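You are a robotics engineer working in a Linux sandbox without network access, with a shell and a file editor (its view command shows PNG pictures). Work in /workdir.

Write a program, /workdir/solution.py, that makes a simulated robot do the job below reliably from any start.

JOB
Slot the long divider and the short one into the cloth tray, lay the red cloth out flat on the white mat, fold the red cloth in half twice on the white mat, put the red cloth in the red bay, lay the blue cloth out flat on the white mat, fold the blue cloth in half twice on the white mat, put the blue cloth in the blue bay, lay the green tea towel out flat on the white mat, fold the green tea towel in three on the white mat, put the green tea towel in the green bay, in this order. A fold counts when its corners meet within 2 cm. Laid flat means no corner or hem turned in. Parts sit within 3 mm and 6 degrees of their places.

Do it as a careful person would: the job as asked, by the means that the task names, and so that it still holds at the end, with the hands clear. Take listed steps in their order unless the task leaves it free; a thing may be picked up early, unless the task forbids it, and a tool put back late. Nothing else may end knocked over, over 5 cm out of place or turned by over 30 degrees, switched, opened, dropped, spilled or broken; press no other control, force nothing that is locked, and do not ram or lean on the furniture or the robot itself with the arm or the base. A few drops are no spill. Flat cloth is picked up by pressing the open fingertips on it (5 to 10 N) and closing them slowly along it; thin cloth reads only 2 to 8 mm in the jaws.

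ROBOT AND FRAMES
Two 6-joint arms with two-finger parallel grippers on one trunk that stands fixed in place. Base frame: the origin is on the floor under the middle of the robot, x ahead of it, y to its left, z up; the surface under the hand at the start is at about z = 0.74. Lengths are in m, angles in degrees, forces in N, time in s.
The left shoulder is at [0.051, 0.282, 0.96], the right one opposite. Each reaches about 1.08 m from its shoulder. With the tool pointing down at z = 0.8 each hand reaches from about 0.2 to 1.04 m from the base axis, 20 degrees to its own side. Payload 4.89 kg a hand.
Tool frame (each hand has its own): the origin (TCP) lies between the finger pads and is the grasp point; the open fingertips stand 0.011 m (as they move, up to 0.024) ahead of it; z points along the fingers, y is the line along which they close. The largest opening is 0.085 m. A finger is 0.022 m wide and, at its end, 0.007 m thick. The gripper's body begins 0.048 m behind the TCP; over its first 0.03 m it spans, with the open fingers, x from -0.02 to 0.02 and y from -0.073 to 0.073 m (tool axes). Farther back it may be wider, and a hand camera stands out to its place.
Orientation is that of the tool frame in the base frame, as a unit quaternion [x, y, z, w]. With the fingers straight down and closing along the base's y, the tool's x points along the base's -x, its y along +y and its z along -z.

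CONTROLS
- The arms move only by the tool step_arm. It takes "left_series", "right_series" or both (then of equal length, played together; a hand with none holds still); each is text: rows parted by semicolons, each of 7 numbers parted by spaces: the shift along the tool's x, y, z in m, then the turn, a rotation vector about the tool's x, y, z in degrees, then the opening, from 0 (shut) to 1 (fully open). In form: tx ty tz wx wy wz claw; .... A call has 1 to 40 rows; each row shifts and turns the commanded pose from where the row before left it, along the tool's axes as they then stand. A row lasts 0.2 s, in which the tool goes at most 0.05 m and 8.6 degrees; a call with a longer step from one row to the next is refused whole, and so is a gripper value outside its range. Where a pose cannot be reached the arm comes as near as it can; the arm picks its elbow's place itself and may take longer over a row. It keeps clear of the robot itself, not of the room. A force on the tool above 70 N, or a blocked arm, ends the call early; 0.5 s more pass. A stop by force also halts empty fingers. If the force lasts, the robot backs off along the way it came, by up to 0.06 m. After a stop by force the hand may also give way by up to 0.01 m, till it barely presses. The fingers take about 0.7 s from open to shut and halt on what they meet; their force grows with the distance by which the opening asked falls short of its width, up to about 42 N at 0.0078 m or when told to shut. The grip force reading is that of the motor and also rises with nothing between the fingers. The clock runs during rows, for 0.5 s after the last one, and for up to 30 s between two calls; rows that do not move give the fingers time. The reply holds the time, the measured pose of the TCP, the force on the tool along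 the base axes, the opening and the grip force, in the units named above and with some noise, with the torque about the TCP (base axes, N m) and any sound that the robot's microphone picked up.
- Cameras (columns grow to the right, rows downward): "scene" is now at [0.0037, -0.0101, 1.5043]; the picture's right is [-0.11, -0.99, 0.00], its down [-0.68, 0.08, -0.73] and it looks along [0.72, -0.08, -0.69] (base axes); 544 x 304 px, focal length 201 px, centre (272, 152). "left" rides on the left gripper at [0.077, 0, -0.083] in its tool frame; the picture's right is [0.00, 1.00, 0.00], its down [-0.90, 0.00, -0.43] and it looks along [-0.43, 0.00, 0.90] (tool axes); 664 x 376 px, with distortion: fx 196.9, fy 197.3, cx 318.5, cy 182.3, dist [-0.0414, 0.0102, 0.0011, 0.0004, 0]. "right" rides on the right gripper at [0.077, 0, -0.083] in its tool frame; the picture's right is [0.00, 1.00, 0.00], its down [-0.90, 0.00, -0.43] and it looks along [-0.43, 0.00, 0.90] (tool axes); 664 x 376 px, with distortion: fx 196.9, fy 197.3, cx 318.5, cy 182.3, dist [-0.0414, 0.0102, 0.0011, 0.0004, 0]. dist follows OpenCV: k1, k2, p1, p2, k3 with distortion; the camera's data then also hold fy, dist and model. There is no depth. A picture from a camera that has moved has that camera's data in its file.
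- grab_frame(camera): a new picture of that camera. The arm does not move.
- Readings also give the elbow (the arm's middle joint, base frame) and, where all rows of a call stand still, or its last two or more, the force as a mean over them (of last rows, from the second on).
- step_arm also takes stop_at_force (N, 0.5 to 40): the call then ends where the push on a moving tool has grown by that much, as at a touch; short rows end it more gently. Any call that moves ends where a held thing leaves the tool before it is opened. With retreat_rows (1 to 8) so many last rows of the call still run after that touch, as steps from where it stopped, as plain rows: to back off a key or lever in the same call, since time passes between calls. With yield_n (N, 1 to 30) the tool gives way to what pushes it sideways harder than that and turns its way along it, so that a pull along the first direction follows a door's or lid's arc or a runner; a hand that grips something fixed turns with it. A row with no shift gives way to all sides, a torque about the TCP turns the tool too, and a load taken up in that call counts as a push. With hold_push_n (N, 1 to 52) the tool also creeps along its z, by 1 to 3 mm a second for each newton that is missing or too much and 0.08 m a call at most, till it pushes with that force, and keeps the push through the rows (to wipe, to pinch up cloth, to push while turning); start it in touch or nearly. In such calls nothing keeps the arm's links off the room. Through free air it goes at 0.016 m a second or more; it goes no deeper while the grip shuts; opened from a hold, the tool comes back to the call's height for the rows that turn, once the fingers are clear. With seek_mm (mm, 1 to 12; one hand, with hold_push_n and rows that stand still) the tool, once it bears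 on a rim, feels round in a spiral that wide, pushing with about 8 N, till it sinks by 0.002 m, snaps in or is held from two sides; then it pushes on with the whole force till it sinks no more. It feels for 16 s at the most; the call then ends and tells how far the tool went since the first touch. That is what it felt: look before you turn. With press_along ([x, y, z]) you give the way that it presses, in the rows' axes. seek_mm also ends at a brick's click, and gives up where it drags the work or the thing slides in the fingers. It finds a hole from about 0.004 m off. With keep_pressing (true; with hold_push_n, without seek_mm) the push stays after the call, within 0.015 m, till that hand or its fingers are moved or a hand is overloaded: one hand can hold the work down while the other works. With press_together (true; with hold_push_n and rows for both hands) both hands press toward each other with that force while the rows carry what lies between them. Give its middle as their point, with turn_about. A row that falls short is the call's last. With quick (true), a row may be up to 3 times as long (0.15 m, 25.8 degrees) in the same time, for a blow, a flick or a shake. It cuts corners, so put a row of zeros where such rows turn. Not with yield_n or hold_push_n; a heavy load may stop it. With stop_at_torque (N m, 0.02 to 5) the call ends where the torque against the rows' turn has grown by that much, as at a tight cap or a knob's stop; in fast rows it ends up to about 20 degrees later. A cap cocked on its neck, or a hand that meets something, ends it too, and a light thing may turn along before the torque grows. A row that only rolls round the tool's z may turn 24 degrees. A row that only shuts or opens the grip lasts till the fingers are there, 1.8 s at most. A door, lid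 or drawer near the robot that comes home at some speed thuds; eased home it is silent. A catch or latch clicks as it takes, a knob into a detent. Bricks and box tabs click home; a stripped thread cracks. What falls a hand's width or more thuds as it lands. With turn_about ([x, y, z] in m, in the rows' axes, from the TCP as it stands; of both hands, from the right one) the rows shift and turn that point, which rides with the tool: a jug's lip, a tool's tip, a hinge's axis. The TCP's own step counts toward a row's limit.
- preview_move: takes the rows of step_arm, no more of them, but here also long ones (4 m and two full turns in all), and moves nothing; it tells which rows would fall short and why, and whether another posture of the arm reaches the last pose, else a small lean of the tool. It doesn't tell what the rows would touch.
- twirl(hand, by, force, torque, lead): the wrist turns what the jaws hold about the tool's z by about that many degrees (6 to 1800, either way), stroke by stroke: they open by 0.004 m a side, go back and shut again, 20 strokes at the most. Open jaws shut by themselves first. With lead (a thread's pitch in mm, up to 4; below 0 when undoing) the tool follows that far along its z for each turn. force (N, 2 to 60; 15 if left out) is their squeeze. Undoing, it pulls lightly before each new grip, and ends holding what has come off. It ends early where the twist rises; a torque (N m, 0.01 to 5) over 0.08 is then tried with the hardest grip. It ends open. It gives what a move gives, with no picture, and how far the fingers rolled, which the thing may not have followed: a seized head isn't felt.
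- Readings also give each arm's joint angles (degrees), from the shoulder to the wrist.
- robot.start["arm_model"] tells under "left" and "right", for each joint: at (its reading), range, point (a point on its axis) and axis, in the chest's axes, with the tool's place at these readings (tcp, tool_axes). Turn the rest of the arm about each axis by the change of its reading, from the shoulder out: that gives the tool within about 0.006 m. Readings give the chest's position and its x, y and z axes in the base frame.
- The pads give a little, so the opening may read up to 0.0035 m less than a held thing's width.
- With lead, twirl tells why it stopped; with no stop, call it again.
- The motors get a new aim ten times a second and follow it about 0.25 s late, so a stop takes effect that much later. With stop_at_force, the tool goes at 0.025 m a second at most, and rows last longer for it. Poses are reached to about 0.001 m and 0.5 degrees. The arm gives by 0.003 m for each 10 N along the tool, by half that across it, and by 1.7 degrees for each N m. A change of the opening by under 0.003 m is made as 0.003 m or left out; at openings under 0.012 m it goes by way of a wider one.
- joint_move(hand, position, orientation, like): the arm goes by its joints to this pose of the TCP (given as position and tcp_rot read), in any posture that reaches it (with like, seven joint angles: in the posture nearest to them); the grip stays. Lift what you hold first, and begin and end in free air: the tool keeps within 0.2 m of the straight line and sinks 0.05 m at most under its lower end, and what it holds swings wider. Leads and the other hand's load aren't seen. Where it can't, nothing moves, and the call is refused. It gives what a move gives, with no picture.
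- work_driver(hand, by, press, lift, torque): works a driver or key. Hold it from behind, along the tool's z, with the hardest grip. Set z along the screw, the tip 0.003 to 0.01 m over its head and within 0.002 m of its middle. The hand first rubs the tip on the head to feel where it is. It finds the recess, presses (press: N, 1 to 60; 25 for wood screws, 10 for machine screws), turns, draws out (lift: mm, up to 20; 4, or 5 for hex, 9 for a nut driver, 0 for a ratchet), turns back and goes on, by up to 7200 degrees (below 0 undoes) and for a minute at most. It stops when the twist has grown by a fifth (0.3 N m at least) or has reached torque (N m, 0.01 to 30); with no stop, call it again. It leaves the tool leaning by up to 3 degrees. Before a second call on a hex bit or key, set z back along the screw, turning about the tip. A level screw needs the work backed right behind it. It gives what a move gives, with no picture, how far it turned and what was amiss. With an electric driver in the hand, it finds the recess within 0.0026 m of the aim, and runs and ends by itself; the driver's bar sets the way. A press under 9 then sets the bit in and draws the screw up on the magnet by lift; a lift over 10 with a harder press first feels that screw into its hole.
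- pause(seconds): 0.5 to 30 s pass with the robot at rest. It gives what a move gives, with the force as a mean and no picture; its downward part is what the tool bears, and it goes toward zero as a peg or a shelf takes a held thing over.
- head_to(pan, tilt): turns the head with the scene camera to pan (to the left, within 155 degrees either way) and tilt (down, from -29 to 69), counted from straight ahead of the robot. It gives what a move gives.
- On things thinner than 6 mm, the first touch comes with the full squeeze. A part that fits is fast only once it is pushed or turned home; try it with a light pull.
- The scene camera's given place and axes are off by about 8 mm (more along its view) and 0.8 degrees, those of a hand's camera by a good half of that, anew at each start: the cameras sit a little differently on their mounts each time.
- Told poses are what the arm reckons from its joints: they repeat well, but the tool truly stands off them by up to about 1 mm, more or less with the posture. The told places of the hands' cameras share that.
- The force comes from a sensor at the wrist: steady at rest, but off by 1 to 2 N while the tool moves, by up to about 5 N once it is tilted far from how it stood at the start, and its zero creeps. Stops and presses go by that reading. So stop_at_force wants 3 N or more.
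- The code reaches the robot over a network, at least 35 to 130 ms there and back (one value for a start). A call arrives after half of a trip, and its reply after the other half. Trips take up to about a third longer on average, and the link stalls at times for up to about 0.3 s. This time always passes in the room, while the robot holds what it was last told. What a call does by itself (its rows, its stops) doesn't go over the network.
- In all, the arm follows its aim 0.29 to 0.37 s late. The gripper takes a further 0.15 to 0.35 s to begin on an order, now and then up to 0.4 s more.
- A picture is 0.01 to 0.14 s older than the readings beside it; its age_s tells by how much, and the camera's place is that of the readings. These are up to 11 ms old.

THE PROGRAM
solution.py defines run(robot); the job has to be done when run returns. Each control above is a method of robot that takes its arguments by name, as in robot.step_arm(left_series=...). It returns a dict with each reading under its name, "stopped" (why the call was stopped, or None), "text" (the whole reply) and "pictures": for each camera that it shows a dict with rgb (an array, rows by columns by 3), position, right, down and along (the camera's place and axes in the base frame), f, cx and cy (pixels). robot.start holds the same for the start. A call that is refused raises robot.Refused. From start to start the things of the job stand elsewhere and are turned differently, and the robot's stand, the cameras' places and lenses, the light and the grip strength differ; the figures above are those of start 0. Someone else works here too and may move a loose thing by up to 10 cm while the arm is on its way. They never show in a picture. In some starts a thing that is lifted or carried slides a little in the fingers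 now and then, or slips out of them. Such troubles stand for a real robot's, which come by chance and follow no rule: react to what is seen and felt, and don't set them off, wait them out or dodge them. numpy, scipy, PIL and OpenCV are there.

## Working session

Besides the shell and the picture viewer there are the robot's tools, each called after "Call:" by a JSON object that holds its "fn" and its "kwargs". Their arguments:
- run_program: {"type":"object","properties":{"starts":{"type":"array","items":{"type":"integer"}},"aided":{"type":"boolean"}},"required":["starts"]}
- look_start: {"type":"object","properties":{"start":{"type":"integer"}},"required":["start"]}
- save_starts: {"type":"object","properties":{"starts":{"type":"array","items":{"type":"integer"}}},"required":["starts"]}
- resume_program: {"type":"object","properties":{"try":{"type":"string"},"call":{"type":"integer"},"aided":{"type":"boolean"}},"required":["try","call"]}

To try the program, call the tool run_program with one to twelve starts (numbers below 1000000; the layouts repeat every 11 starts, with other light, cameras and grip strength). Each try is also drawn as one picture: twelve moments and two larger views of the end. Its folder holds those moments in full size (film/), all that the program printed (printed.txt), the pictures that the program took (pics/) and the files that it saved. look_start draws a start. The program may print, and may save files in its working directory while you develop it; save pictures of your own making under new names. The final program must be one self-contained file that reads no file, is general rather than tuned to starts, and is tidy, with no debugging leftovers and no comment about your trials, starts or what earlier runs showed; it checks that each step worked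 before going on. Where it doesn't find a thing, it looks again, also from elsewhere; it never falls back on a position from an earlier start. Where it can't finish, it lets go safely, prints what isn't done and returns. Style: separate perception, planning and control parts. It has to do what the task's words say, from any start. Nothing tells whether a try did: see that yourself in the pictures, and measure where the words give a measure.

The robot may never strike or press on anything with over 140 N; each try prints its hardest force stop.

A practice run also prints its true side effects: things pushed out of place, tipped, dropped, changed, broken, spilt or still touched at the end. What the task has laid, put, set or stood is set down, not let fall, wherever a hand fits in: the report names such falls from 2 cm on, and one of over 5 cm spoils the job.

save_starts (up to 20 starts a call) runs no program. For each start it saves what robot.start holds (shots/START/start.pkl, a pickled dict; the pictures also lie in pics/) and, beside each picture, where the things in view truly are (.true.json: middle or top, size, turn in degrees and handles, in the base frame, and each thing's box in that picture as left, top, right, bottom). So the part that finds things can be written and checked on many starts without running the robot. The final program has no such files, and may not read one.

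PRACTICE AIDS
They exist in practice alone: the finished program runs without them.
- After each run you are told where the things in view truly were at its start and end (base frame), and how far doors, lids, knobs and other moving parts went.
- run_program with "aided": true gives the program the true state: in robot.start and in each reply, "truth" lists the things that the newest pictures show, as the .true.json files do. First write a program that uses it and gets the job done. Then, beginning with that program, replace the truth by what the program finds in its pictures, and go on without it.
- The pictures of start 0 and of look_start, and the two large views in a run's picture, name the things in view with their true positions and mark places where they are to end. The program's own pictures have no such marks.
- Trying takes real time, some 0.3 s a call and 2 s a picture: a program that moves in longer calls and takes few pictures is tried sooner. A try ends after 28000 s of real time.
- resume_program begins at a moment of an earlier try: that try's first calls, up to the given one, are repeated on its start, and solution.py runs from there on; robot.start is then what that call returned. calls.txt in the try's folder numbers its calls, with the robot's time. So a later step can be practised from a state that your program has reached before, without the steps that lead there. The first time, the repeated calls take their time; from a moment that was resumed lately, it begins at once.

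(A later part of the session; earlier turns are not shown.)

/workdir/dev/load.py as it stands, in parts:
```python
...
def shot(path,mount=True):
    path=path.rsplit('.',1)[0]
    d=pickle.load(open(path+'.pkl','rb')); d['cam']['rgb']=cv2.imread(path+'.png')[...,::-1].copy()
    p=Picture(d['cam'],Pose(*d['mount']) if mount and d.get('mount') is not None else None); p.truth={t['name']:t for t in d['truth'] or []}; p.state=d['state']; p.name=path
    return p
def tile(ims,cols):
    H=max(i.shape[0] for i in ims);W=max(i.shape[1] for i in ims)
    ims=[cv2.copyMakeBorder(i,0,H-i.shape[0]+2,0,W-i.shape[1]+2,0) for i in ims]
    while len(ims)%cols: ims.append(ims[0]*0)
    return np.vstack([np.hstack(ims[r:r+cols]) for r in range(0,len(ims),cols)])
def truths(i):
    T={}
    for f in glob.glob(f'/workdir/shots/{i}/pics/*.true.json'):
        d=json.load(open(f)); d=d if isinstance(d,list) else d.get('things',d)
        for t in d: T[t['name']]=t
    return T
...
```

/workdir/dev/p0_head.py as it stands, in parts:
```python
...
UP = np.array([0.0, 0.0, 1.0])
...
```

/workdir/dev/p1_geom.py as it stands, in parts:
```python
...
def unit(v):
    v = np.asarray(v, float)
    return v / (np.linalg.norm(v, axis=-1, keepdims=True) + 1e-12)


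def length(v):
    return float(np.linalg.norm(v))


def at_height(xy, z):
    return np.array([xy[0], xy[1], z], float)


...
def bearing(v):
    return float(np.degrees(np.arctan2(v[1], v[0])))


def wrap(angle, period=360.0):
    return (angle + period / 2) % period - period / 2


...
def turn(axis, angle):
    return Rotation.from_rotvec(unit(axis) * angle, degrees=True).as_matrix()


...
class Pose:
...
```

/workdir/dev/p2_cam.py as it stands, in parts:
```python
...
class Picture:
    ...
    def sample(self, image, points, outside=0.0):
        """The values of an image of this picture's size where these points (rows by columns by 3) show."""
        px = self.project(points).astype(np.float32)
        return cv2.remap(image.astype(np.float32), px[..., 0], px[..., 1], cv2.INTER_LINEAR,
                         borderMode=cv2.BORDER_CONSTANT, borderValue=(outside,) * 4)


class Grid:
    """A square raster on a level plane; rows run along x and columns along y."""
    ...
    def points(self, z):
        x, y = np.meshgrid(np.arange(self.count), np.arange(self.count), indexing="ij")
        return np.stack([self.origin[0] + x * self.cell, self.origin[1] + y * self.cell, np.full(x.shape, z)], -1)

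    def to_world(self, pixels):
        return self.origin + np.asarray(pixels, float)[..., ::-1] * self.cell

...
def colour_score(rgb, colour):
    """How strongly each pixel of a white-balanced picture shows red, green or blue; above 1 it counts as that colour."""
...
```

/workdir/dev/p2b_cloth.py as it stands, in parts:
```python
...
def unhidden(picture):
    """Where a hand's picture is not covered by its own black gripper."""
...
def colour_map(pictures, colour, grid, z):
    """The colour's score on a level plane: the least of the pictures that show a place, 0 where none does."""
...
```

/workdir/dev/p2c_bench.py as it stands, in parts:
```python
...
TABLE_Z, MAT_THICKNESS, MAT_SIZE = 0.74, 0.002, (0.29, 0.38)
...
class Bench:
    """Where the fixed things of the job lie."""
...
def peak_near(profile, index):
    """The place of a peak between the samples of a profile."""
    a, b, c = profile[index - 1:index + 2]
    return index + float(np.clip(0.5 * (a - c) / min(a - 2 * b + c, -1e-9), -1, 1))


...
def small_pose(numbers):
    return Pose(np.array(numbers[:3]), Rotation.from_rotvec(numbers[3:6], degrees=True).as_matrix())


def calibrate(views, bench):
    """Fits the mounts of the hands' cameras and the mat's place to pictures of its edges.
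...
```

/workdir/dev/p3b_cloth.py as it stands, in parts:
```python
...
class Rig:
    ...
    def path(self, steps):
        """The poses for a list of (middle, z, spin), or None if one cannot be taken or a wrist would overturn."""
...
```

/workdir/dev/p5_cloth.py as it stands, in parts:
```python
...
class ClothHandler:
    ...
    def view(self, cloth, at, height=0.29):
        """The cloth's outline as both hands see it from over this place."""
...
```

View /workdir/v/a.png

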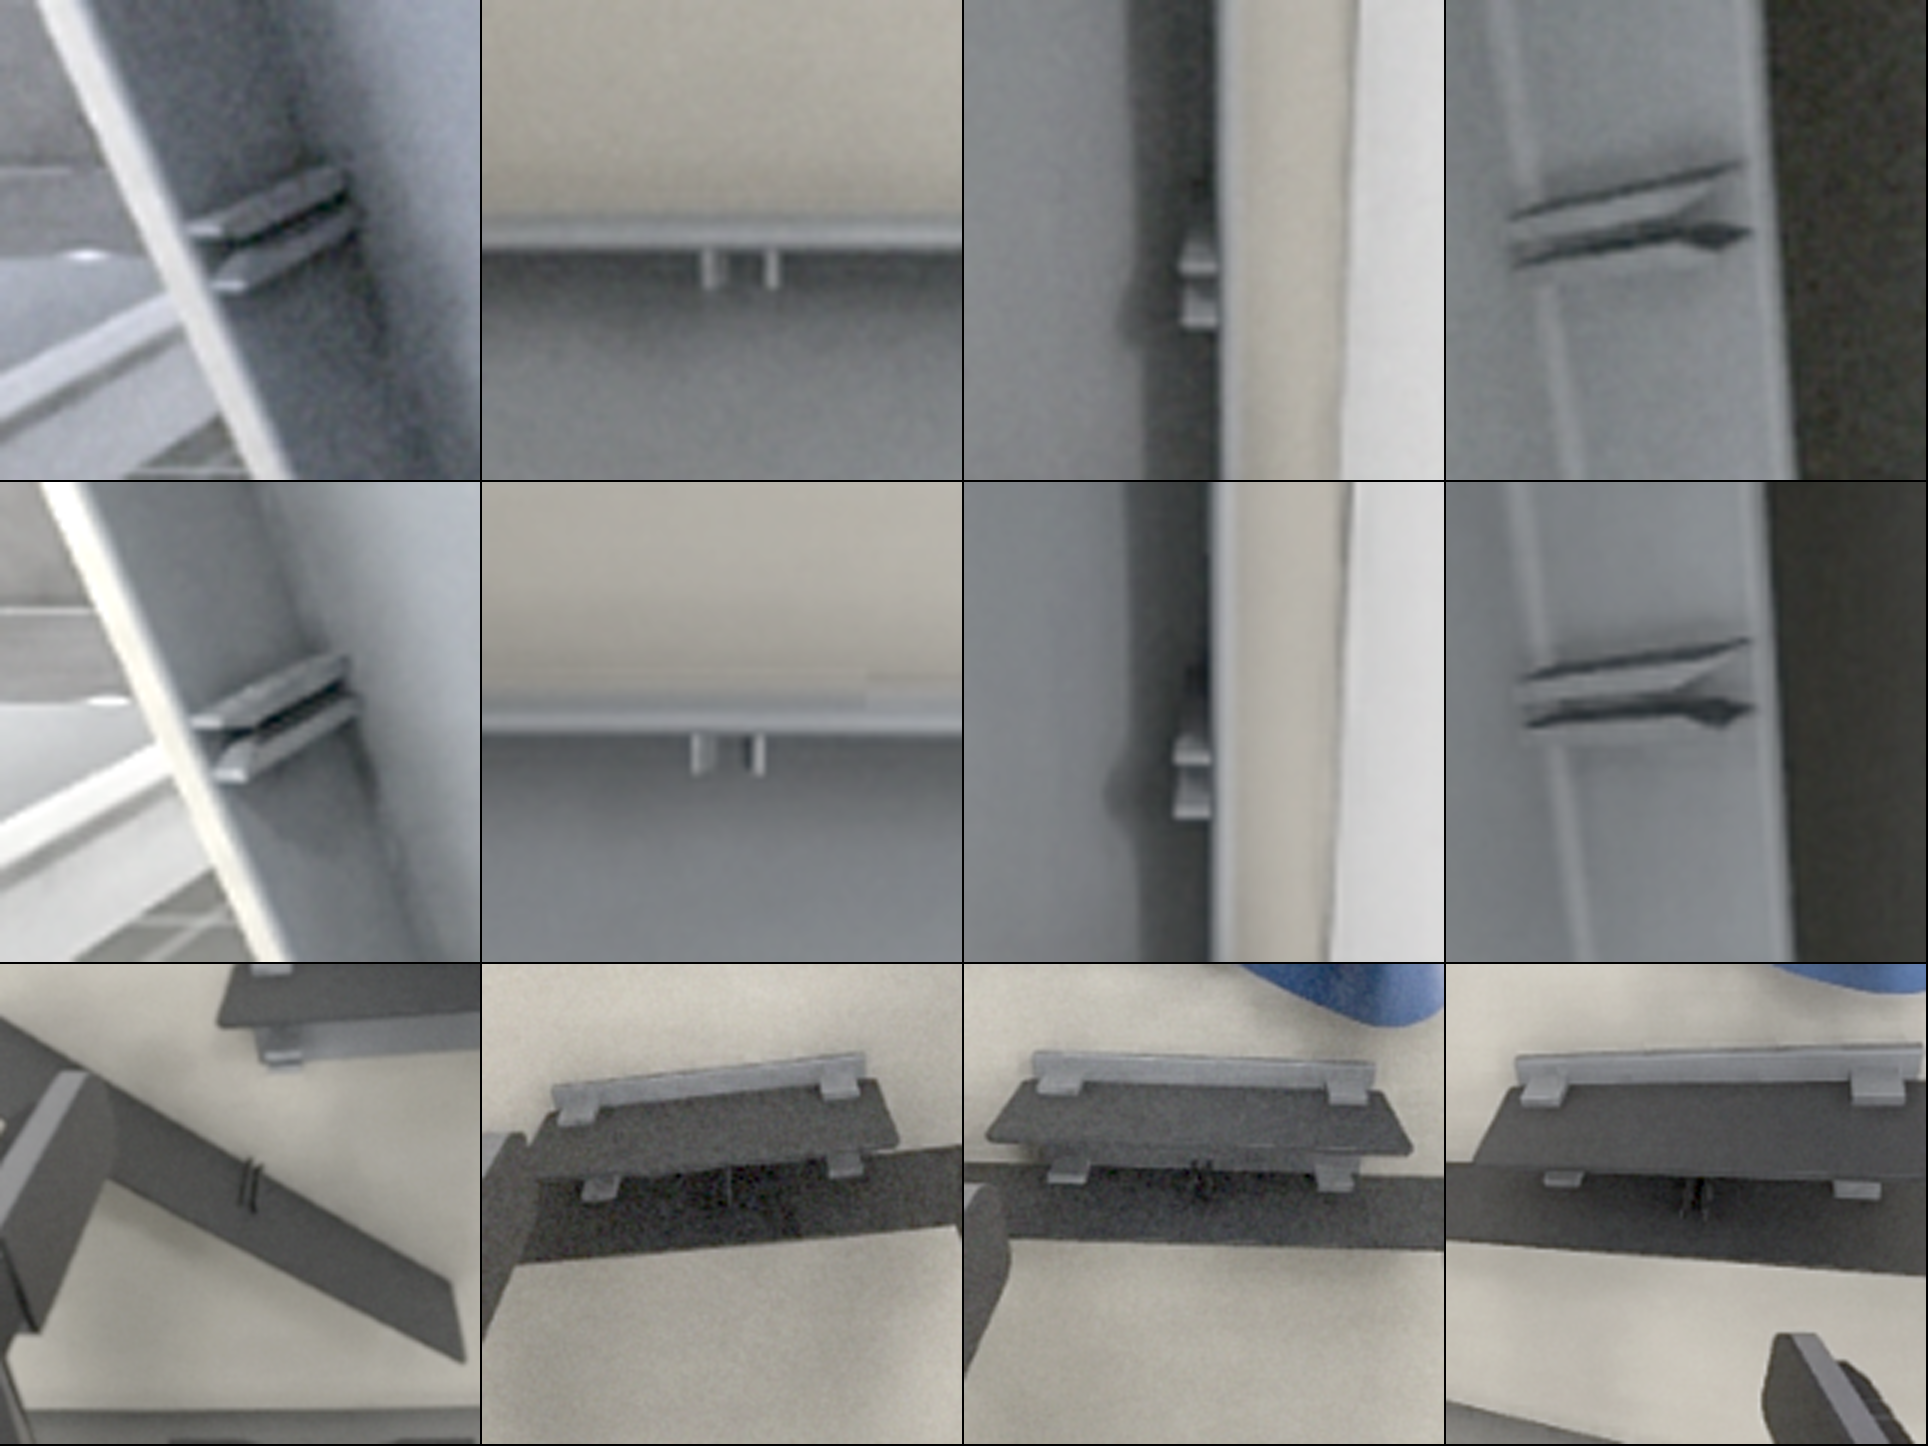

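```bash
cd /workdir; cat > /tmp/lab.py <<'E'
exec(open('/workdir/dev/load.py').read())
ims=[]
for s in range(11):
    d=f'/workdir/runs/012_start{s}/'
    fs=sorted(glob.glob(d+'g*right.png')); P=[shot(f) for f in fs[5:11]]
    T=truths(s); c=np.array(T['white mat']['top'][:2])+[0.03,-0.37]
    g=Grid(c,0.18,0.0005)
    out=[]
    for p in P[:2]:
      pts=g.points(0.744); free=p.sample(unhidden(p),pts)>0.99
      for col in ('red','blue','green'):
        sc=p.sample(colour_score(p.rgb,col),pts); m=(sc>0.5*np.percentile(sc[sc>1],80)) if (sc>1).any() else sc>1
        m=cv2.morphologyEx(m.astype(np.uint8),cv2.MORPH_CLOSE,np.ones((15,15),np.uint8))
        cs=cv2.findContours(m,cv2.RETR_EXTERNAL,cv2.CHAIN_APPROX_NONE)[0]
        if not cs: continue
        k=max(cs,key=cv2.contourArea); r=cv2.minAreaRect(k)
        out.append((col[0],((g.to_world(r[0])-c)*1000).round(1).tolist(),sorted(round(v/2) for v in r[1])))
    print(s,out)
    if s in (0,5,9):
        for p in P[:3]: ims.append(cv2.resize((255*(np.clip(p.sample(p.rgb,g.points(0.744)),0,255)/255)**0.7).astype(np.uint8)[...,::-1],(500,500),interpolation=cv2.INTER_AREA))
        ims.append(cv2.resize((255*(np.clip(P[0].sample(P[0].rgb,g.points(0.775)),0,255)/255)**0.7).astype(np.uint8)[...,::-1],(500,500),interpolation=cv2.INTER_AREA))
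        print([ (np.array(p.state['right_position'])-[*c,0]).round(3).tolist() for p in P[:3]])
cv2.imwrite('/workdir/v/a.png',tile(ims,4))
E
python3 /tmp/lab.py
```

```text
0 [('r', [-78.2, 80.7], [41, 111]), ('b', [-77.0, -78.5], [41, 111]), ('g', [81.3, 1.7], [41, 111]), ('r', [-77.5, 81.2], [40, 109]), ('b', [-77.2, -78.2], [42, 112]), ('g', [81.7, 2.3], [40, 110])]
[[-0.002, 0.04, 1.001], [-0.0, 0.101, 0.86], [-0.001, -0.019, 0.86]]
1 [('r', [-74.7, 80.1], [40, 110]), ('b', [-77.3, -78.8], [41, 110]), ('g', [82.7, -2.3], [41, 111]), ('r', [-77.1, 81.1], [40, 109]), ('b', [-79.8, -77.2], [41, 111]), ('g', [79.5, -1.0], [40, 110])]
2 [('r', [-78.7, 80.2], [40, 111]), ('b', [-76.8, -79.5], [41, 111]), ('g', [81.7, 1.9], [41, 111]), ('r', [-76.9, 80.8], [40, 110]), ('b', [-75.3, -79.6], [41, 113]), ('g', [83.2, 2.1], [41, 111])]
3 [('r', [-76.7, 79.5], [40, 110]), ('b', [-76.7, -79.7], [42, 112]), ('g', [82.7, 0.0], [41, 111]), ('r', [-77.0, 80.0], [40, 110]), ('b', [-77.0, -80.5], [42, 112]), ('g', [82.5, 0.0], [40, 111])]
4 [('r', [-76.7, 79.3], [41, 111]), ('b', [-75.8, -80.3], [42, 112]), ('g', [83.0, 0.2], [42, 112]), ('r', [-76.8, 79.3], [40, 111]), ('b', [-76.0, -81.3], [42, 112]), ('g', [83.3, -0.8], [40, 112])]
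5 [('r', [-78.5, 79.0], [40, 110]), ('b', [-79.2, -80.2], [41, 111]), ('g', [80.3, -2.0], [40, 111]), ('r', [-79.7, 79.2], [40, 110]), ('b', [-80.5, -80.8], [42, 112]), ('g', [79.0, -1.2], [41, 112])]
[[-0.002, 0.039, 0.999], [-0.001, 0.099, 0.86], [-0.001, -0.021, 0.861]]
6 [('r', [-77.1, 78.5], [40, 110]), ('b', [-78.0, -80.8], [42, 112]), ('g', [81.0, -2.1], [41, 111]), ('r', [-77.0, 79.2], [40, 109]), ('b', [-78.1, -80.2], [42, 112]), ('g', [81.3, -1.3], [40, 110])]
7 [('r', [-76.7, 81.0], [40, 109]), ('b', [-77.8, -77.3], [41, 111]), ('g', [80.3, 0.3], [40, 110]), ('r', [-76.3, 82.5], [41, 108]), ('b', [-77.0, -74.8], [41, 110]), ('g', [80.8, 2.8], [40, 109])]
8 [('r', [-77.5, 79.7], [40, 109]), ('b', [-77.7, -79.8], [40, 110]), ('g', [81.0, -0.5], [41, 111]), ('r', [-78.5, 80.0], [40, 110]), ('b', [-79.1, -80.0], [42, 112]), ('g', [80.8, -0.5], [40, 111])]
9 [('r', [-76.7, 79.7], [40, 110]), ('b', [-76.5, -81.0], [41, 112]), ('g', [83.5, -1.0], [41, 111]), ('r', [-76.3, 80.0], [40, 111]), ('b', [-77.0, -82.0], [42, 114]), ('g', [84.0, -0.7], [41, 111])]
[[-0.001, 0.038, 1.001], [0.002, 0.099, 0.859], [0.001, -0.02, 0.861]]
10 [('r', [-77.7, 78.7], [40, 110]), ('b', [-77.5, -80.2], [41, 110]), ('g', [81.3, -1.3], [40, 110]), ('r', [-78.0, 78.2], [40, 110]), ('b', [-78.1, -82.2], [42, 112]), ('g', [81.3, -1.5], [40, 111])]
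```

View /workdir/v/a.png

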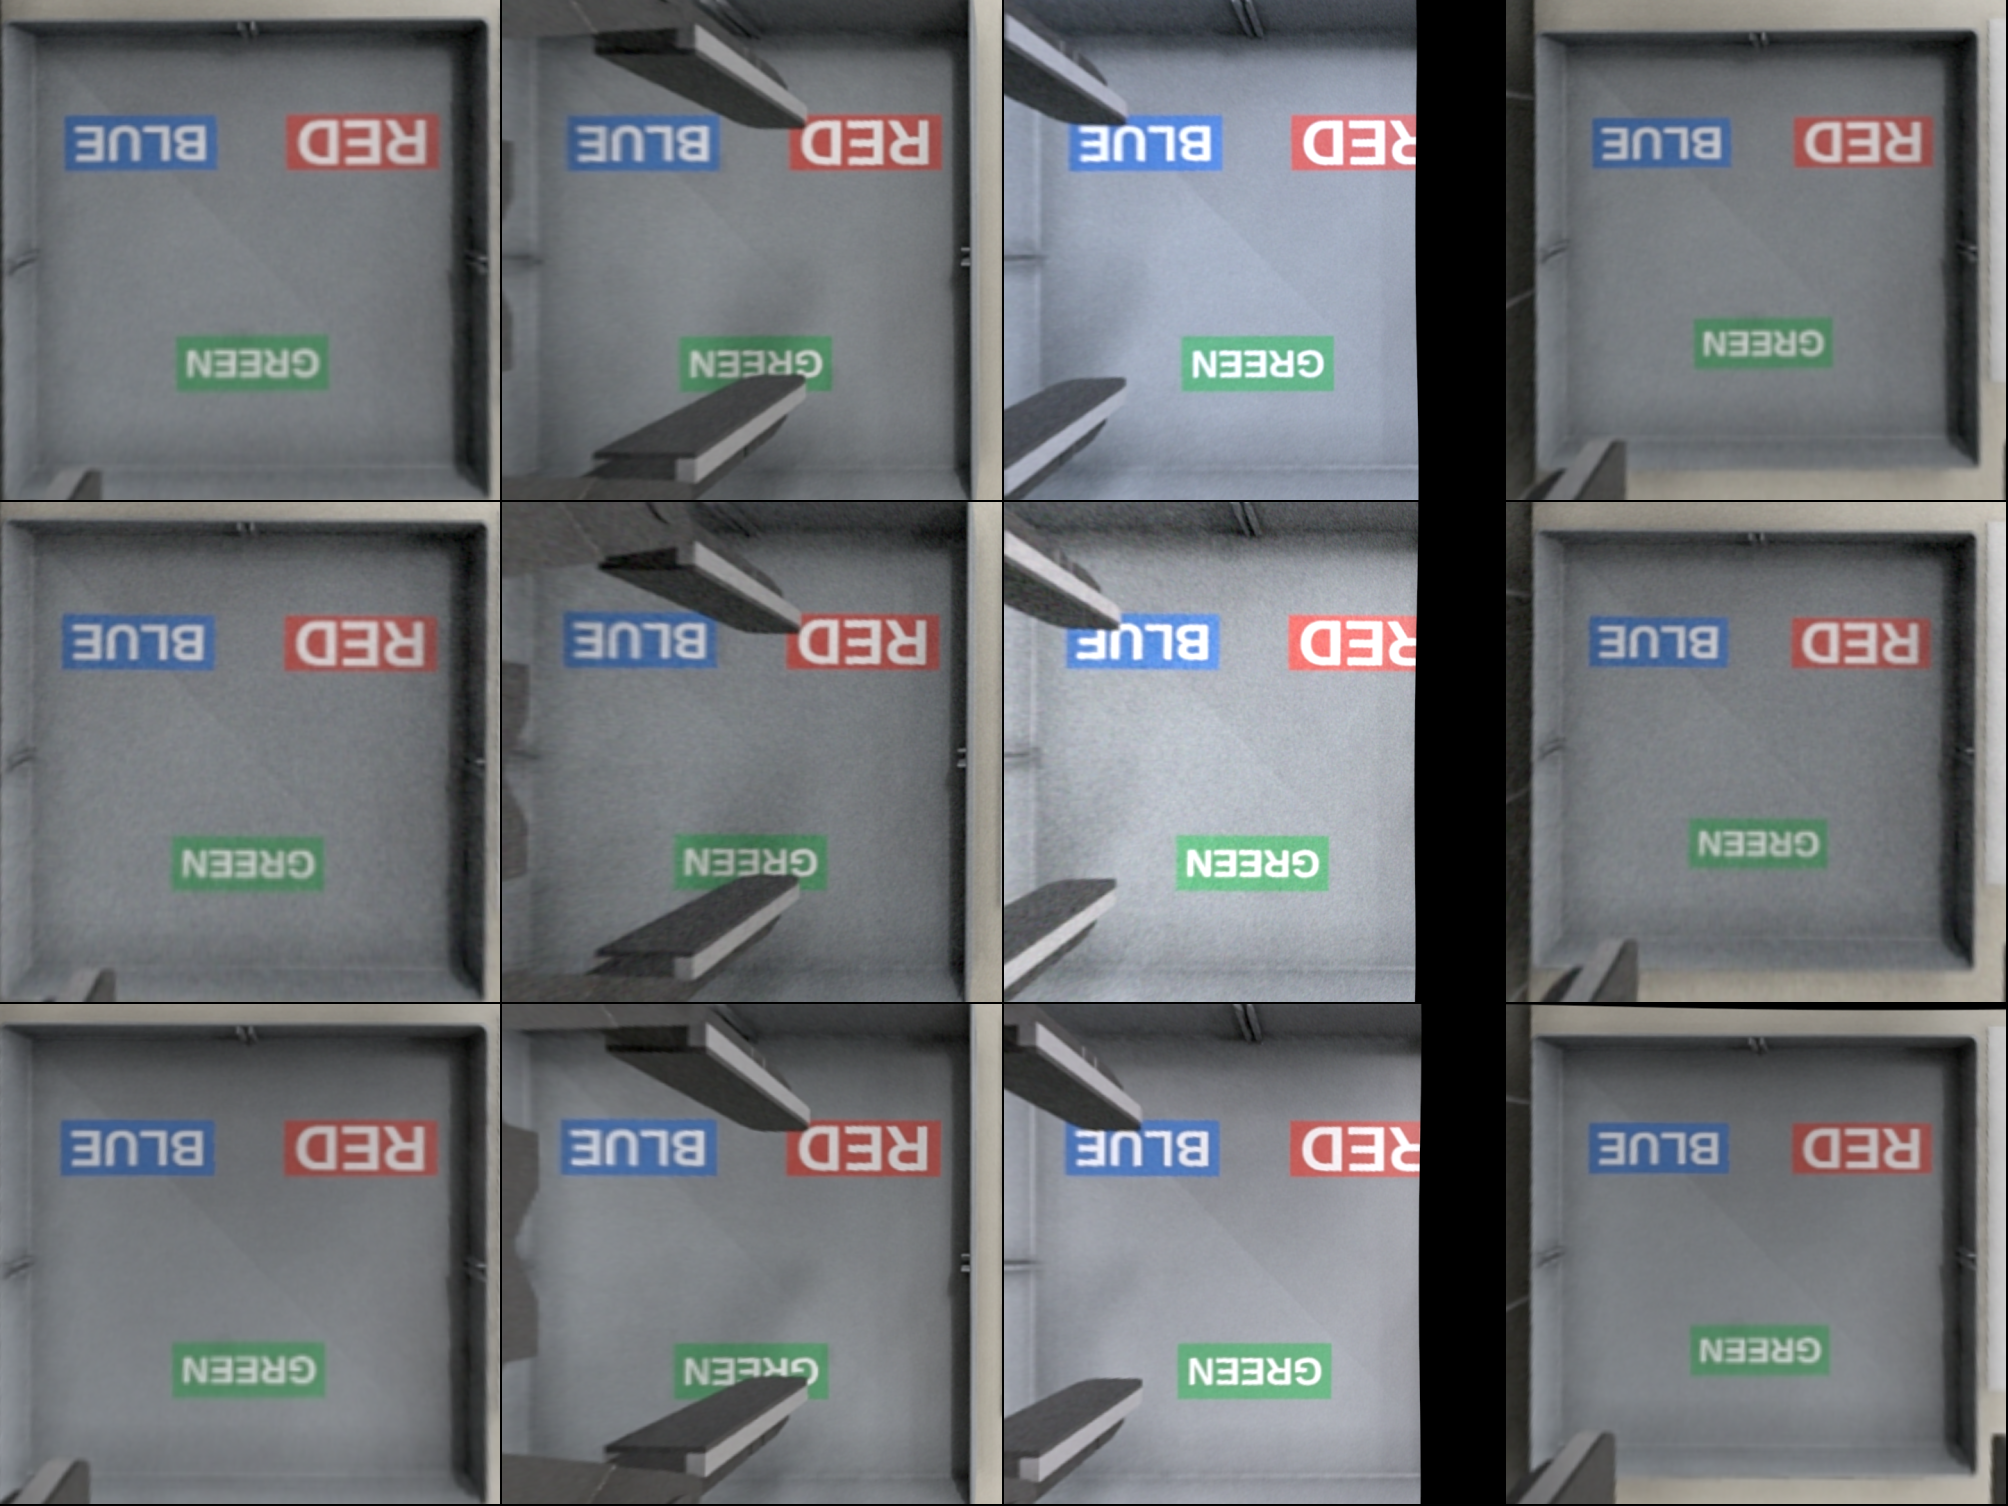

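```bash
cd /workdir; cat > dev/p2d_parts.py <<'E'


# --- Tray and dividers ---------------------------------------------------------------

PLATE_HEIGHT, PLATE_THICKNESS = 0.05, 0.003
TRAY_FLOOR, TRAY_RIM, STAND_FLOOR = 0.004, 0.035, 0.006     # heights over the table
LABEL_SIZE = (0.040, 0.110)
BAYS = {"red": (-0.0775, 0.08), "blue": (-0.0775, -0.08), "green": (0.0815, 0.0)}   # a label lies in each bay's middle


@dataclass
class Panel:
    """A flat rectangle of a thing, by its corners in the thing's own frame; its colour may also be "dark"."""
    corners: np.ndarray
    colour: str
    thickness: float = 0.0


@dataclass
class Divider:
    """A plate whose x runs along it and whose z is up; seat is its place in the frame of the tray's floor."""
    name: str
    length: float
    seat: Pose

    @property
    def panel(self):
        signs = np.array([[1, 0, 1], [-1, 0, 1], [-1, 0, -1], [1, 0, -1]])
        return Panel(signs * [self.length / 2, 0, PLATE_HEIGHT / 2], "dark", PLATE_THICKNESS)


def label(colour):
    signs = np.array([[1, 1, 0], [-1, 1, 0], [-1, -1, 0], [1, -1, 0]])
    return Panel(at_height(BAYS[colour], 0) + signs * at_height(LABEL_SIZE, 0) / 2, colour)


def clear_of_fingers(picture):
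    """The part of a hand's picture that its own open fingers leave free, whatever it shows."""
    rows, columns = np.indices(picture.rgb.shape[:2])
    aside, down = abs(columns - picture.centre[0]) / picture.focal[0], (rows - picture.centre[1]) / picture.focal[1]
    return (down < 0.08) | ((down < 0.58) & ((aside < 0.18 + 0.5 * down) | (aside > 0.5 + 1.2 * down)))


def strength(picture, colour):
    """From 0 to 1, how much each pixel shows a colour, or the dividers' dark grey."""
    if colour != "dark":
        return np.clip(colour_score(picture.rgb, colour) / 3.5, 0, 1)
    level = cv2.GaussianBlur(picture.rgb.max(axis=2), (0, 0), 0.6)
    tinted = np.maximum.reduce([colour_score(picture.rgb, c) for c in BAYS]) > 1.2
    return np.where(tinted, 0.0, np.clip((165 - level) / 125, 0, 1))


def sight_edge(picture, image, a, b, centre, search):
    """Rays to where the image falls off going outward over the edge from a to b, and how many places were in view."""
    along = unit(b - a)
    spots = a + np.arange(0.007, length(b - a) - 0.006, 0.006)[:, None] * along
    outward = unit(np.cross(along, spots - picture.pose.p))
    outward *= np.sign(outward[0] @ (a - centre))
    step = length(centre - picture.pose.p) / picture.focal[0] / 3
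    count = int(search / step) + 8
    points = spots[:, None] + outward[:, None] * (np.arange(-count, count + 1) * step)[None, :, None]
    profiles = np.mean([picture.sample(image, points + shift * along, np.nan) for shift in (-0.002, 0, 0.002)], axis=0)
    falls = -ndimage.gaussian_filter1d(profiles, 2.0, axis=1, order=1)
    found, shown = [], np.isfinite(profiles[:, count - 7:count + 8]).all(axis=1)
    for k in np.flatnonzero(shown):
        profile, fall = profiles[k], np.nan_to_num(falls[k])
        inside, outside = np.roll(profile, 6), np.roll(profile, -6)
        fits = (inside > 0.55) & (inside - outside > 0.25) & (fall >= np.roll(fall, 1)) & (fall >= np.roll(fall, -1))
        fits[:7] = fits[-7:] = False
        if fits.any():
            index = int(np.argmax(fits * fall / (1 + (np.arange(len(fall)) / count - 1) ** 2)))
            found.append(unit(spots[k] + outward[k] * (peak_near(fall, index) - count) * step - picture.pose.p))
    return np.array(found), int(shown.sum())


def fit_pose(pictures, panels, pose, spread, searches=(0.012, 0.006, 0.003, 0.002)):
    """Moves a thing's pose until its panels' edges meet those in the pictures.

    spread tells how far it may shift along and turn about its own axes. Returns the pose and, for each edge,
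    the share of its places in view that agree, which is nan where no picture shows it.
    """
    edges = [(panel, k) for panel in panels for k in range(4)]
    images = [{colour: np.where(clear_of_fingers(p), strength(p, colour), np.nan) for colour in {q.colour for q in panels}}
              for p in pictures]
    spread, x = np.array(spread, float), np.zeros(6)

    def placed(edge, x):
        panel, k = edges[edge]
        corners = pose @ small_pose(x) @ panel.corners
        return corners[k], corners[(k + 1) % 4], corners.mean(axis=0), panel

    def misses(sighting, x):
        edge, eye, rays = sighting
        a, b, centre, panel = placed(edge, x)
        outward = unit(np.cross(b - a, rays))
        outward *= np.sign(outward[0] @ (a - centre))
        return outward @ (a - eye) + panel.thickness / 2 * abs(outward @ unit(np.cross(b - a, centre - a)))

    for search in searches:
        sightings, shown = [], np.zeros(len(edges))
        for (picture, image), edge in itertools.product(zip(pictures, images), range(len(edges))):
            a, b, centre, panel = placed(edge, x)
            rays, count = sight_edge(picture, image[panel.colour], a, b, centre, search + panel.thickness / 2)
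            shown[edge] += count
            sightings += [(edge, picture.pose.p, rays)] * (len(rays) > 0)
        if not sightings:
            return pose, np.where(shown > 2, 0.0, np.nan)
        x = optimize.least_squares(lambda x: np.concatenate([misses(s, x) / (search / 4) for s in sightings] + [x / spread]),
                                   x, x_scale=spread, loss="soft_l1", max_nfev=25).x
    agree = np.zeros(len(edges))
    for sighting in sightings:
        agree[sighting[0]] += (abs(misses(sighting, x)) < 0.0018).sum()
    return pose @ small_pose(x), np.where(shown > 2, agree / np.maximum(shown, 1), np.nan)


def best_matches(layers, grid, shapes, yaws, count=1):
    """(place, yaw) of the best matches of a pattern on a grid; shapes gives its weights, a function of x and y, for each layer."""
    cells, found = Grid((0.0, 0.0), 60.5 * grid.cell, grid.cell).points(0.0)[..., :2] + grid.cell / 2, []
    for yaw in yaws:
        x, y = np.moveaxis(cells @ turn(UP, yaw)[:2, :2], -1, 0)
        score = sum(cv2.filter2D(layer.astype(np.float32), -1, shape(x, y).astype(np.float32), borderType=cv2.BORDER_CONSTANT)
                    for layer, shape in zip(layers, shapes))
        for _ in range(count):
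            _, top, _, pixel = cv2.minMaxLoc(score)
            found.append((top, grid.to_world(pixel), yaw))
            cv2.circle(score, pixel, int(0.015 / grid.cell), -1.0, -1)
    matches = []
    for _, place, yaw in sorted(found, key=lambda match: -match[0]):
        if all(length(place - other) > 0.015 or abs(wrap(yaw - was, 180)) > 12 for other, was in matches):
            matches.append((place, yaw))
    return matches[:count]


def evenly(mask):
    return mask / max(mask.sum(), 1)


def find_tray(pictures, near, colours):
    """The pose of the tray's floor from the labels of these colours, or None."""
    grid, z = Grid(near.p, 0.27, 0.003), TABLE_Z + TRAY_FLOOR
    layers = [np.clip(colour_map(pictures, colour, grid, z)[0], 0, 2) for colour in colours]

    def shape(middle):
        def weights(x, y):
            beyond = np.maximum(abs(x - middle[0]) - LABEL_SIZE[0] / 2, abs(y - middle[1]) - LABEL_SIZE[1] / 2)
            return evenly(beyond < 0) - evenly((beyond > 0) & (beyond < 0.015))
        return weights

    (place, yaw), = best_matches(layers, grid, [shape(BAYS[c]) for c in colours], bearing(near.R[:, 0]) + np.arange(-30, 31, 3))
    pose, agree = fit_pose(pictures, [label(c) for c in colours], Pose(at_height(place, z), turn(UP, yaw)),
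                           [0.01, 0.01, 0.001, 0.05, 0.05, 3], (0.005, 0.003, 0.002))
    return Pose(at_height(pose.p, z), turn(UP, bearing(pose.R[:, 0]))) if (agree > 0.6).sum() > 2 * len(colours) else None


def find_divider(pictures, divider, near, half):
    """The pose of a divider that stands on the table or in its stand within half of a place, or None."""
    grid, end = Grid(near, half + divider.length / 2, 0.003), divider.length / 2
    images = [np.where(clear_of_fingers(p), np.clip(2.5 * strength(p, "dark") - 1, 0, 1), np.nan) for p in pictures]

    def dark_at(heights):
        samples = np.array([p.sample(image, grid.points(TABLE_Z + z), np.nan) for p, image in zip(pictures, images) for z in heights])
        return np.nansum(samples, axis=0) / (np.isfinite(samples).sum(axis=0) + 0.2 * len(heights))

    def band(x, y, low, high):
        return evenly((abs(y) < 0.003) & (abs(x) >= low) & (abs(x) < high))

    matches = best_matches([dark_at((0.024, 0.034, 0.044)), dark_at((0.062, 0.068))], grid,
                           [lambda x, y: band(x, y, 0, end) - 0.6 * band(x, y, end + 0.004, end + 0.022),
                            lambda x, y: -0.7 * band(x, y, 0, end)], np.arange(0, 180, 3), count=3)
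    best = (0.0, None)
    for place, yaw in matches:
        pose, agree = fit_pose(pictures, [divider.panel], Pose(at_height(place, TABLE_Z + 0.028), turn(UP, yaw)),
                               [0.01, 0.01, 0.003, 0.1, 0.1, 3])
        top, ends, foot = np.nan_to_num([agree[0], (agree[1] + agree[3]) / 2, agree[2]])
        if top > 0.5 and ends > 0.3 and top + ends + foot > best[0]:
            best = (top + ends + foot, pose)
    return best[1]
E
cat > /tmp/tp.py <<'E'
exec(open('/workdir/dev/load.py').read())
import time
LONG=Divider('long divider',0.314,None); SHORT=Divider('short divider',0.158,None)
for s in range(11):
    d=f'/workdir/runs/012_start{s}/'; T=truths(s); mat=np.array(T['white mat']['top'])
    fs=sorted(glob.glob(d+'g*.png')); P=[shot(f) for f in fs[:19]]
    cache=f'/tmp/cal012_{s}.pkl'
    if not os.path.exists(cache):
        m,b,e=calibrate({'right':P[2:6],'left':P[6:10]},Bench(mat[:2]+0.003,0.5,np.array(MAT_SIZE),0.742,0.572)); pickle.dump({k:(v.p,v.R) for k,v in m.items()},open(cache,'wb'))
    m={k:Pose(*v) for k,v in pickle.load(open(cache,'rb')).items()}
    for p in P: p.pose=p.told@m['left' if 'left' in p.name else 'right']
    c=mat[:2]+[0.03,-0.37]; t=time.time(); out=[]
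    for pics in (P[10:11],P[13:14],P[10:16]):
        q=find_tray(pics,Pose(at_height(c+0.03,0),np.eye(3)),list(BAYS)); out.append(None if q is None else (*((q.p[:2]-c)*1000).round(1).tolist(),round(bearing(q.R[:,0]),2)))
    print(s,'tray',out,round(time.time()-t,1)); t=time.time()
    for D in (LONG,SHORT):
        q=find_divider(P[16:18],D,mat[:2]+[0.27,0.25],0.25); tr=T[D.name]
        print('    ',D.name,None if q is None else (((q.p-tr['centre'])*1000).round(1),round(wrap(bearing(q.R[:,0])-tr['yaw'],180),1),fit_pose(P[16:18],[D.panel],q,[1e-4]*6,(0.002,))[1]),round(time.time()-t,1))
E
python3 /tmp/tp.py
```

```text
0 tray [(-0.2, 1.3, 0.31), (-0.4, 2.0, 0.24), (0.1, 1.6, 0.24)] 1.6
     long divider (array([-0.1,  2. , -1.8]), -0.1, array([0.909, 1.   , 0.922, 0.5  ])) 0.9Traceback (most recent call last):
  File "/tmp/tp.py", line 17, in <module>
    q=find_divider(P[16:18],D,mat[:2]+[0.27,0.25],0.25); tr=T[D.name]
  File "/workdir/dev/p2d_parts.py", line 172, in find_divider
    pose, agree = fit_pose(pictures, [divider.panel], Pose(at_height(place, TABLE_Z + 0.028), turn(UP, yaw)),
                  ~~~~~~~~^^^^^^^^^^^^^^^^^^^^^^^^^^^^^^^^^^^^^^^^^^^^^^^^^^^^^^^^^^^^^^^^^^^^^^^^^^^^^^^^^^^
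                           [0.01, 0.01, 0.003, 0.1, 0.1, 3])
                           ^^^^^^^^^^^^^^^^^^^^^^^^^^^^^^^^^
  File "/workdir/dev/p2d_parts.py", line 103, in fit_pose
    rays, count = sight_edge(picture, image[panel.colour], a, b, centre, search + panel.thickness / 2)
                  ~~~~~~~~~~^^^^^^^^^^^^^^^^^^^^^^^^^^^^^^^^^^^^^^^^^^^^^^^^^^^^^^^^^^^^^^^^^^^^^^^^^^
  File "/workdir/dev/p2d_parts.py", line 72, in sight_edge
    found.append(unit(spots[k] + outward[k] * (peak_near(fall, index) - count) * step - picture.pose.p))
                                               ~~~~~~~~~^^^^^^^^^^^^^
  File "/workdir/dev/p2c_bench.py", line 65, in peak_near
    a, b, c = profile[index - 1:index + 2]
    ^^^^^^^
ValueError: not enough values to unpack (expected 3, got 0)
```

```bash
cd /workdir; python3 - <<'E'
s=open('dev/p2d_parts.py').read()
s=s.replace("(fall >= np.roll(fall, 1)) & (fall >= np.roll(fall, -1))","(fall > np.maximum(np.roll(fall, 1), 0)) & (fall >= np.roll(fall, -1))")
open('dev/p2d_parts.py','w').write(s)
E
python3 /tmp/tp.py
```

```text
0 tray [(-0.2, 1.3, 0.31), (-0.4, 2.0, 0.24), (0.1, 1.6, 0.24)] 1.6
     long divider (array([-0.1,  2. , -1.8]), -0.1, array([0.909, 1.   , 0.922, 0.5  ])) 0.9
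     short divider (array([18.7, -1.2,  4.3]), -1.6, array([1.   , 0.25 , 0.   , 0.538])) 1.7
1 tray [(1.5, -0.8, -0.94), (0.8, -2.0, -1.06), (-0.2, -0.8, -1.12)] 1.6
     long divider (array([ 3.2, -2.7, -4.6]), -1.8, array([0.98 , 1.   , 0.471, 1.   ])) 0.7
     short divider None 1.3
2 tray [(-0.1, 1.1, 0.66), (-1.6, 2.1, 0.52), (0.6, 1.2, 0.65)] 1.6
     long divider (array([ 4.2,  3.7, -7.6]), -0.2, array([1.   , 1.   , 0.438, 0.5  ])) 0.6
     short divider (array([ 73.1, -45.9,  -0.7]), 0.8, array([1.  , 1.  , 0.32, 0.  ])) 1.3
3 tray [(0.9, 0.1, 0.1), (-0.0, 0.6, 0.17), (0.7, 0.4, 0.17)] 1.6
     long divider (array([-0.8,  0.5, -0.7]), 0.0, array([1.   , 1.   , 0.523, 1.   ])) 0.8
     short divider (array([ 6.3, 90.4, -1.3]), -0.2, array([1.   , 0.   , 0.615, 1.   ])) 1.5
4 tray [(1.2, -0.1, 0.32), (0.6, 0.2, 0.27), (1.4, 0.0, 0.29)] 1.6
     long divider (array([1. , 3.7, 0.5]), 0.0, array([0.96, 1.  , 0.98, 1.  ])) 0.9
     short divider (array([-89. , 178.8,  -3. ]), 14.2, array([0.906, 0.   , 0.98 , 1.   ])) 1.7
5 tray [(-1.3, -1.1, -0.38), (-1.4, -1.4, -0.36), (-1.8, -0.8, -0.34)] 1.5
     long divider (array([-1. , -2.9, -1.8]), -1.0, array([0.98, 1.  , 0.5 , 1.  ])) 0.8
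     short divider None 1.5
6 tray [(-0.3, -1.7, -0.35), (0.3, -1.8, -0.25), (-0.1, -1.5, -0.37)] 1.6
     long divider (array([ 1. , -1. , -0.4]), -0.1, array([0.673, 1.   , 0.739, 1.   ])) 0.9
     short divider (array([ 110.8, -235.9,   -5.5]), -0.1, array([0.909, 1.   , 0.971, 0.   ])) 1.6
7 tray [(0.2, 0.8, -0.45), (-0.7, 0.3, -0.39), (0.0, 0.4, -0.43)] 1.6
     long divider (array([-0.7, -0.8, -3.6]), 0.6, array([1.   , 1.   , 0.982, 1.   ])) 0.8
     short divider (array([156. ,  68.8,  -7.8]), -10.0, array([1., 0., 1., 1.])) 1.4
8 tray [(-0.3, -0.2, -0.16), (-0.6, -0.4, -0.25), (-0.7, -0.1, -0.23)] 1.5
     long divider (array([-1.6, -2.4,  0.3]), -0.2, array([1., 1., 1., 1.])) 0.8
     short divider (array([179.1, -97.2,  -5.1]), 4.1, array([1., 1., 1., 0.])) 1.5
9 tray [(1.1, -0.7, -0.06), (0.8, -0.3, 0.02), (1.4, -0.1, -0.03)] 1.6
     long divider (array([-0.4,  2.5,  1.4]), -0.3, array([1.   , 1.   , 0.451, 1.   ])) 0.9
     short divider (array([ 54.3, -68.5,   1.3]), -0.2, array([1.  , 1.  , 0.48, 0.  ])) 1.6
10 tray [(-0.1, -0.9, 0.07), (-0.4, -0.8, 0.03), (-0.2, -0.8, 0.04)] 1.5
     long divider (array([ 8.7,  1.6, -7.7]), -0.2, array([1.   , 1.   , 0.968, 0.   ])) 0.8
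     short divider (array([157.3,  -4. , -13.4]), -11.2, array([1.   , 1.   , 0.972, 0.   ])) 1.5
```

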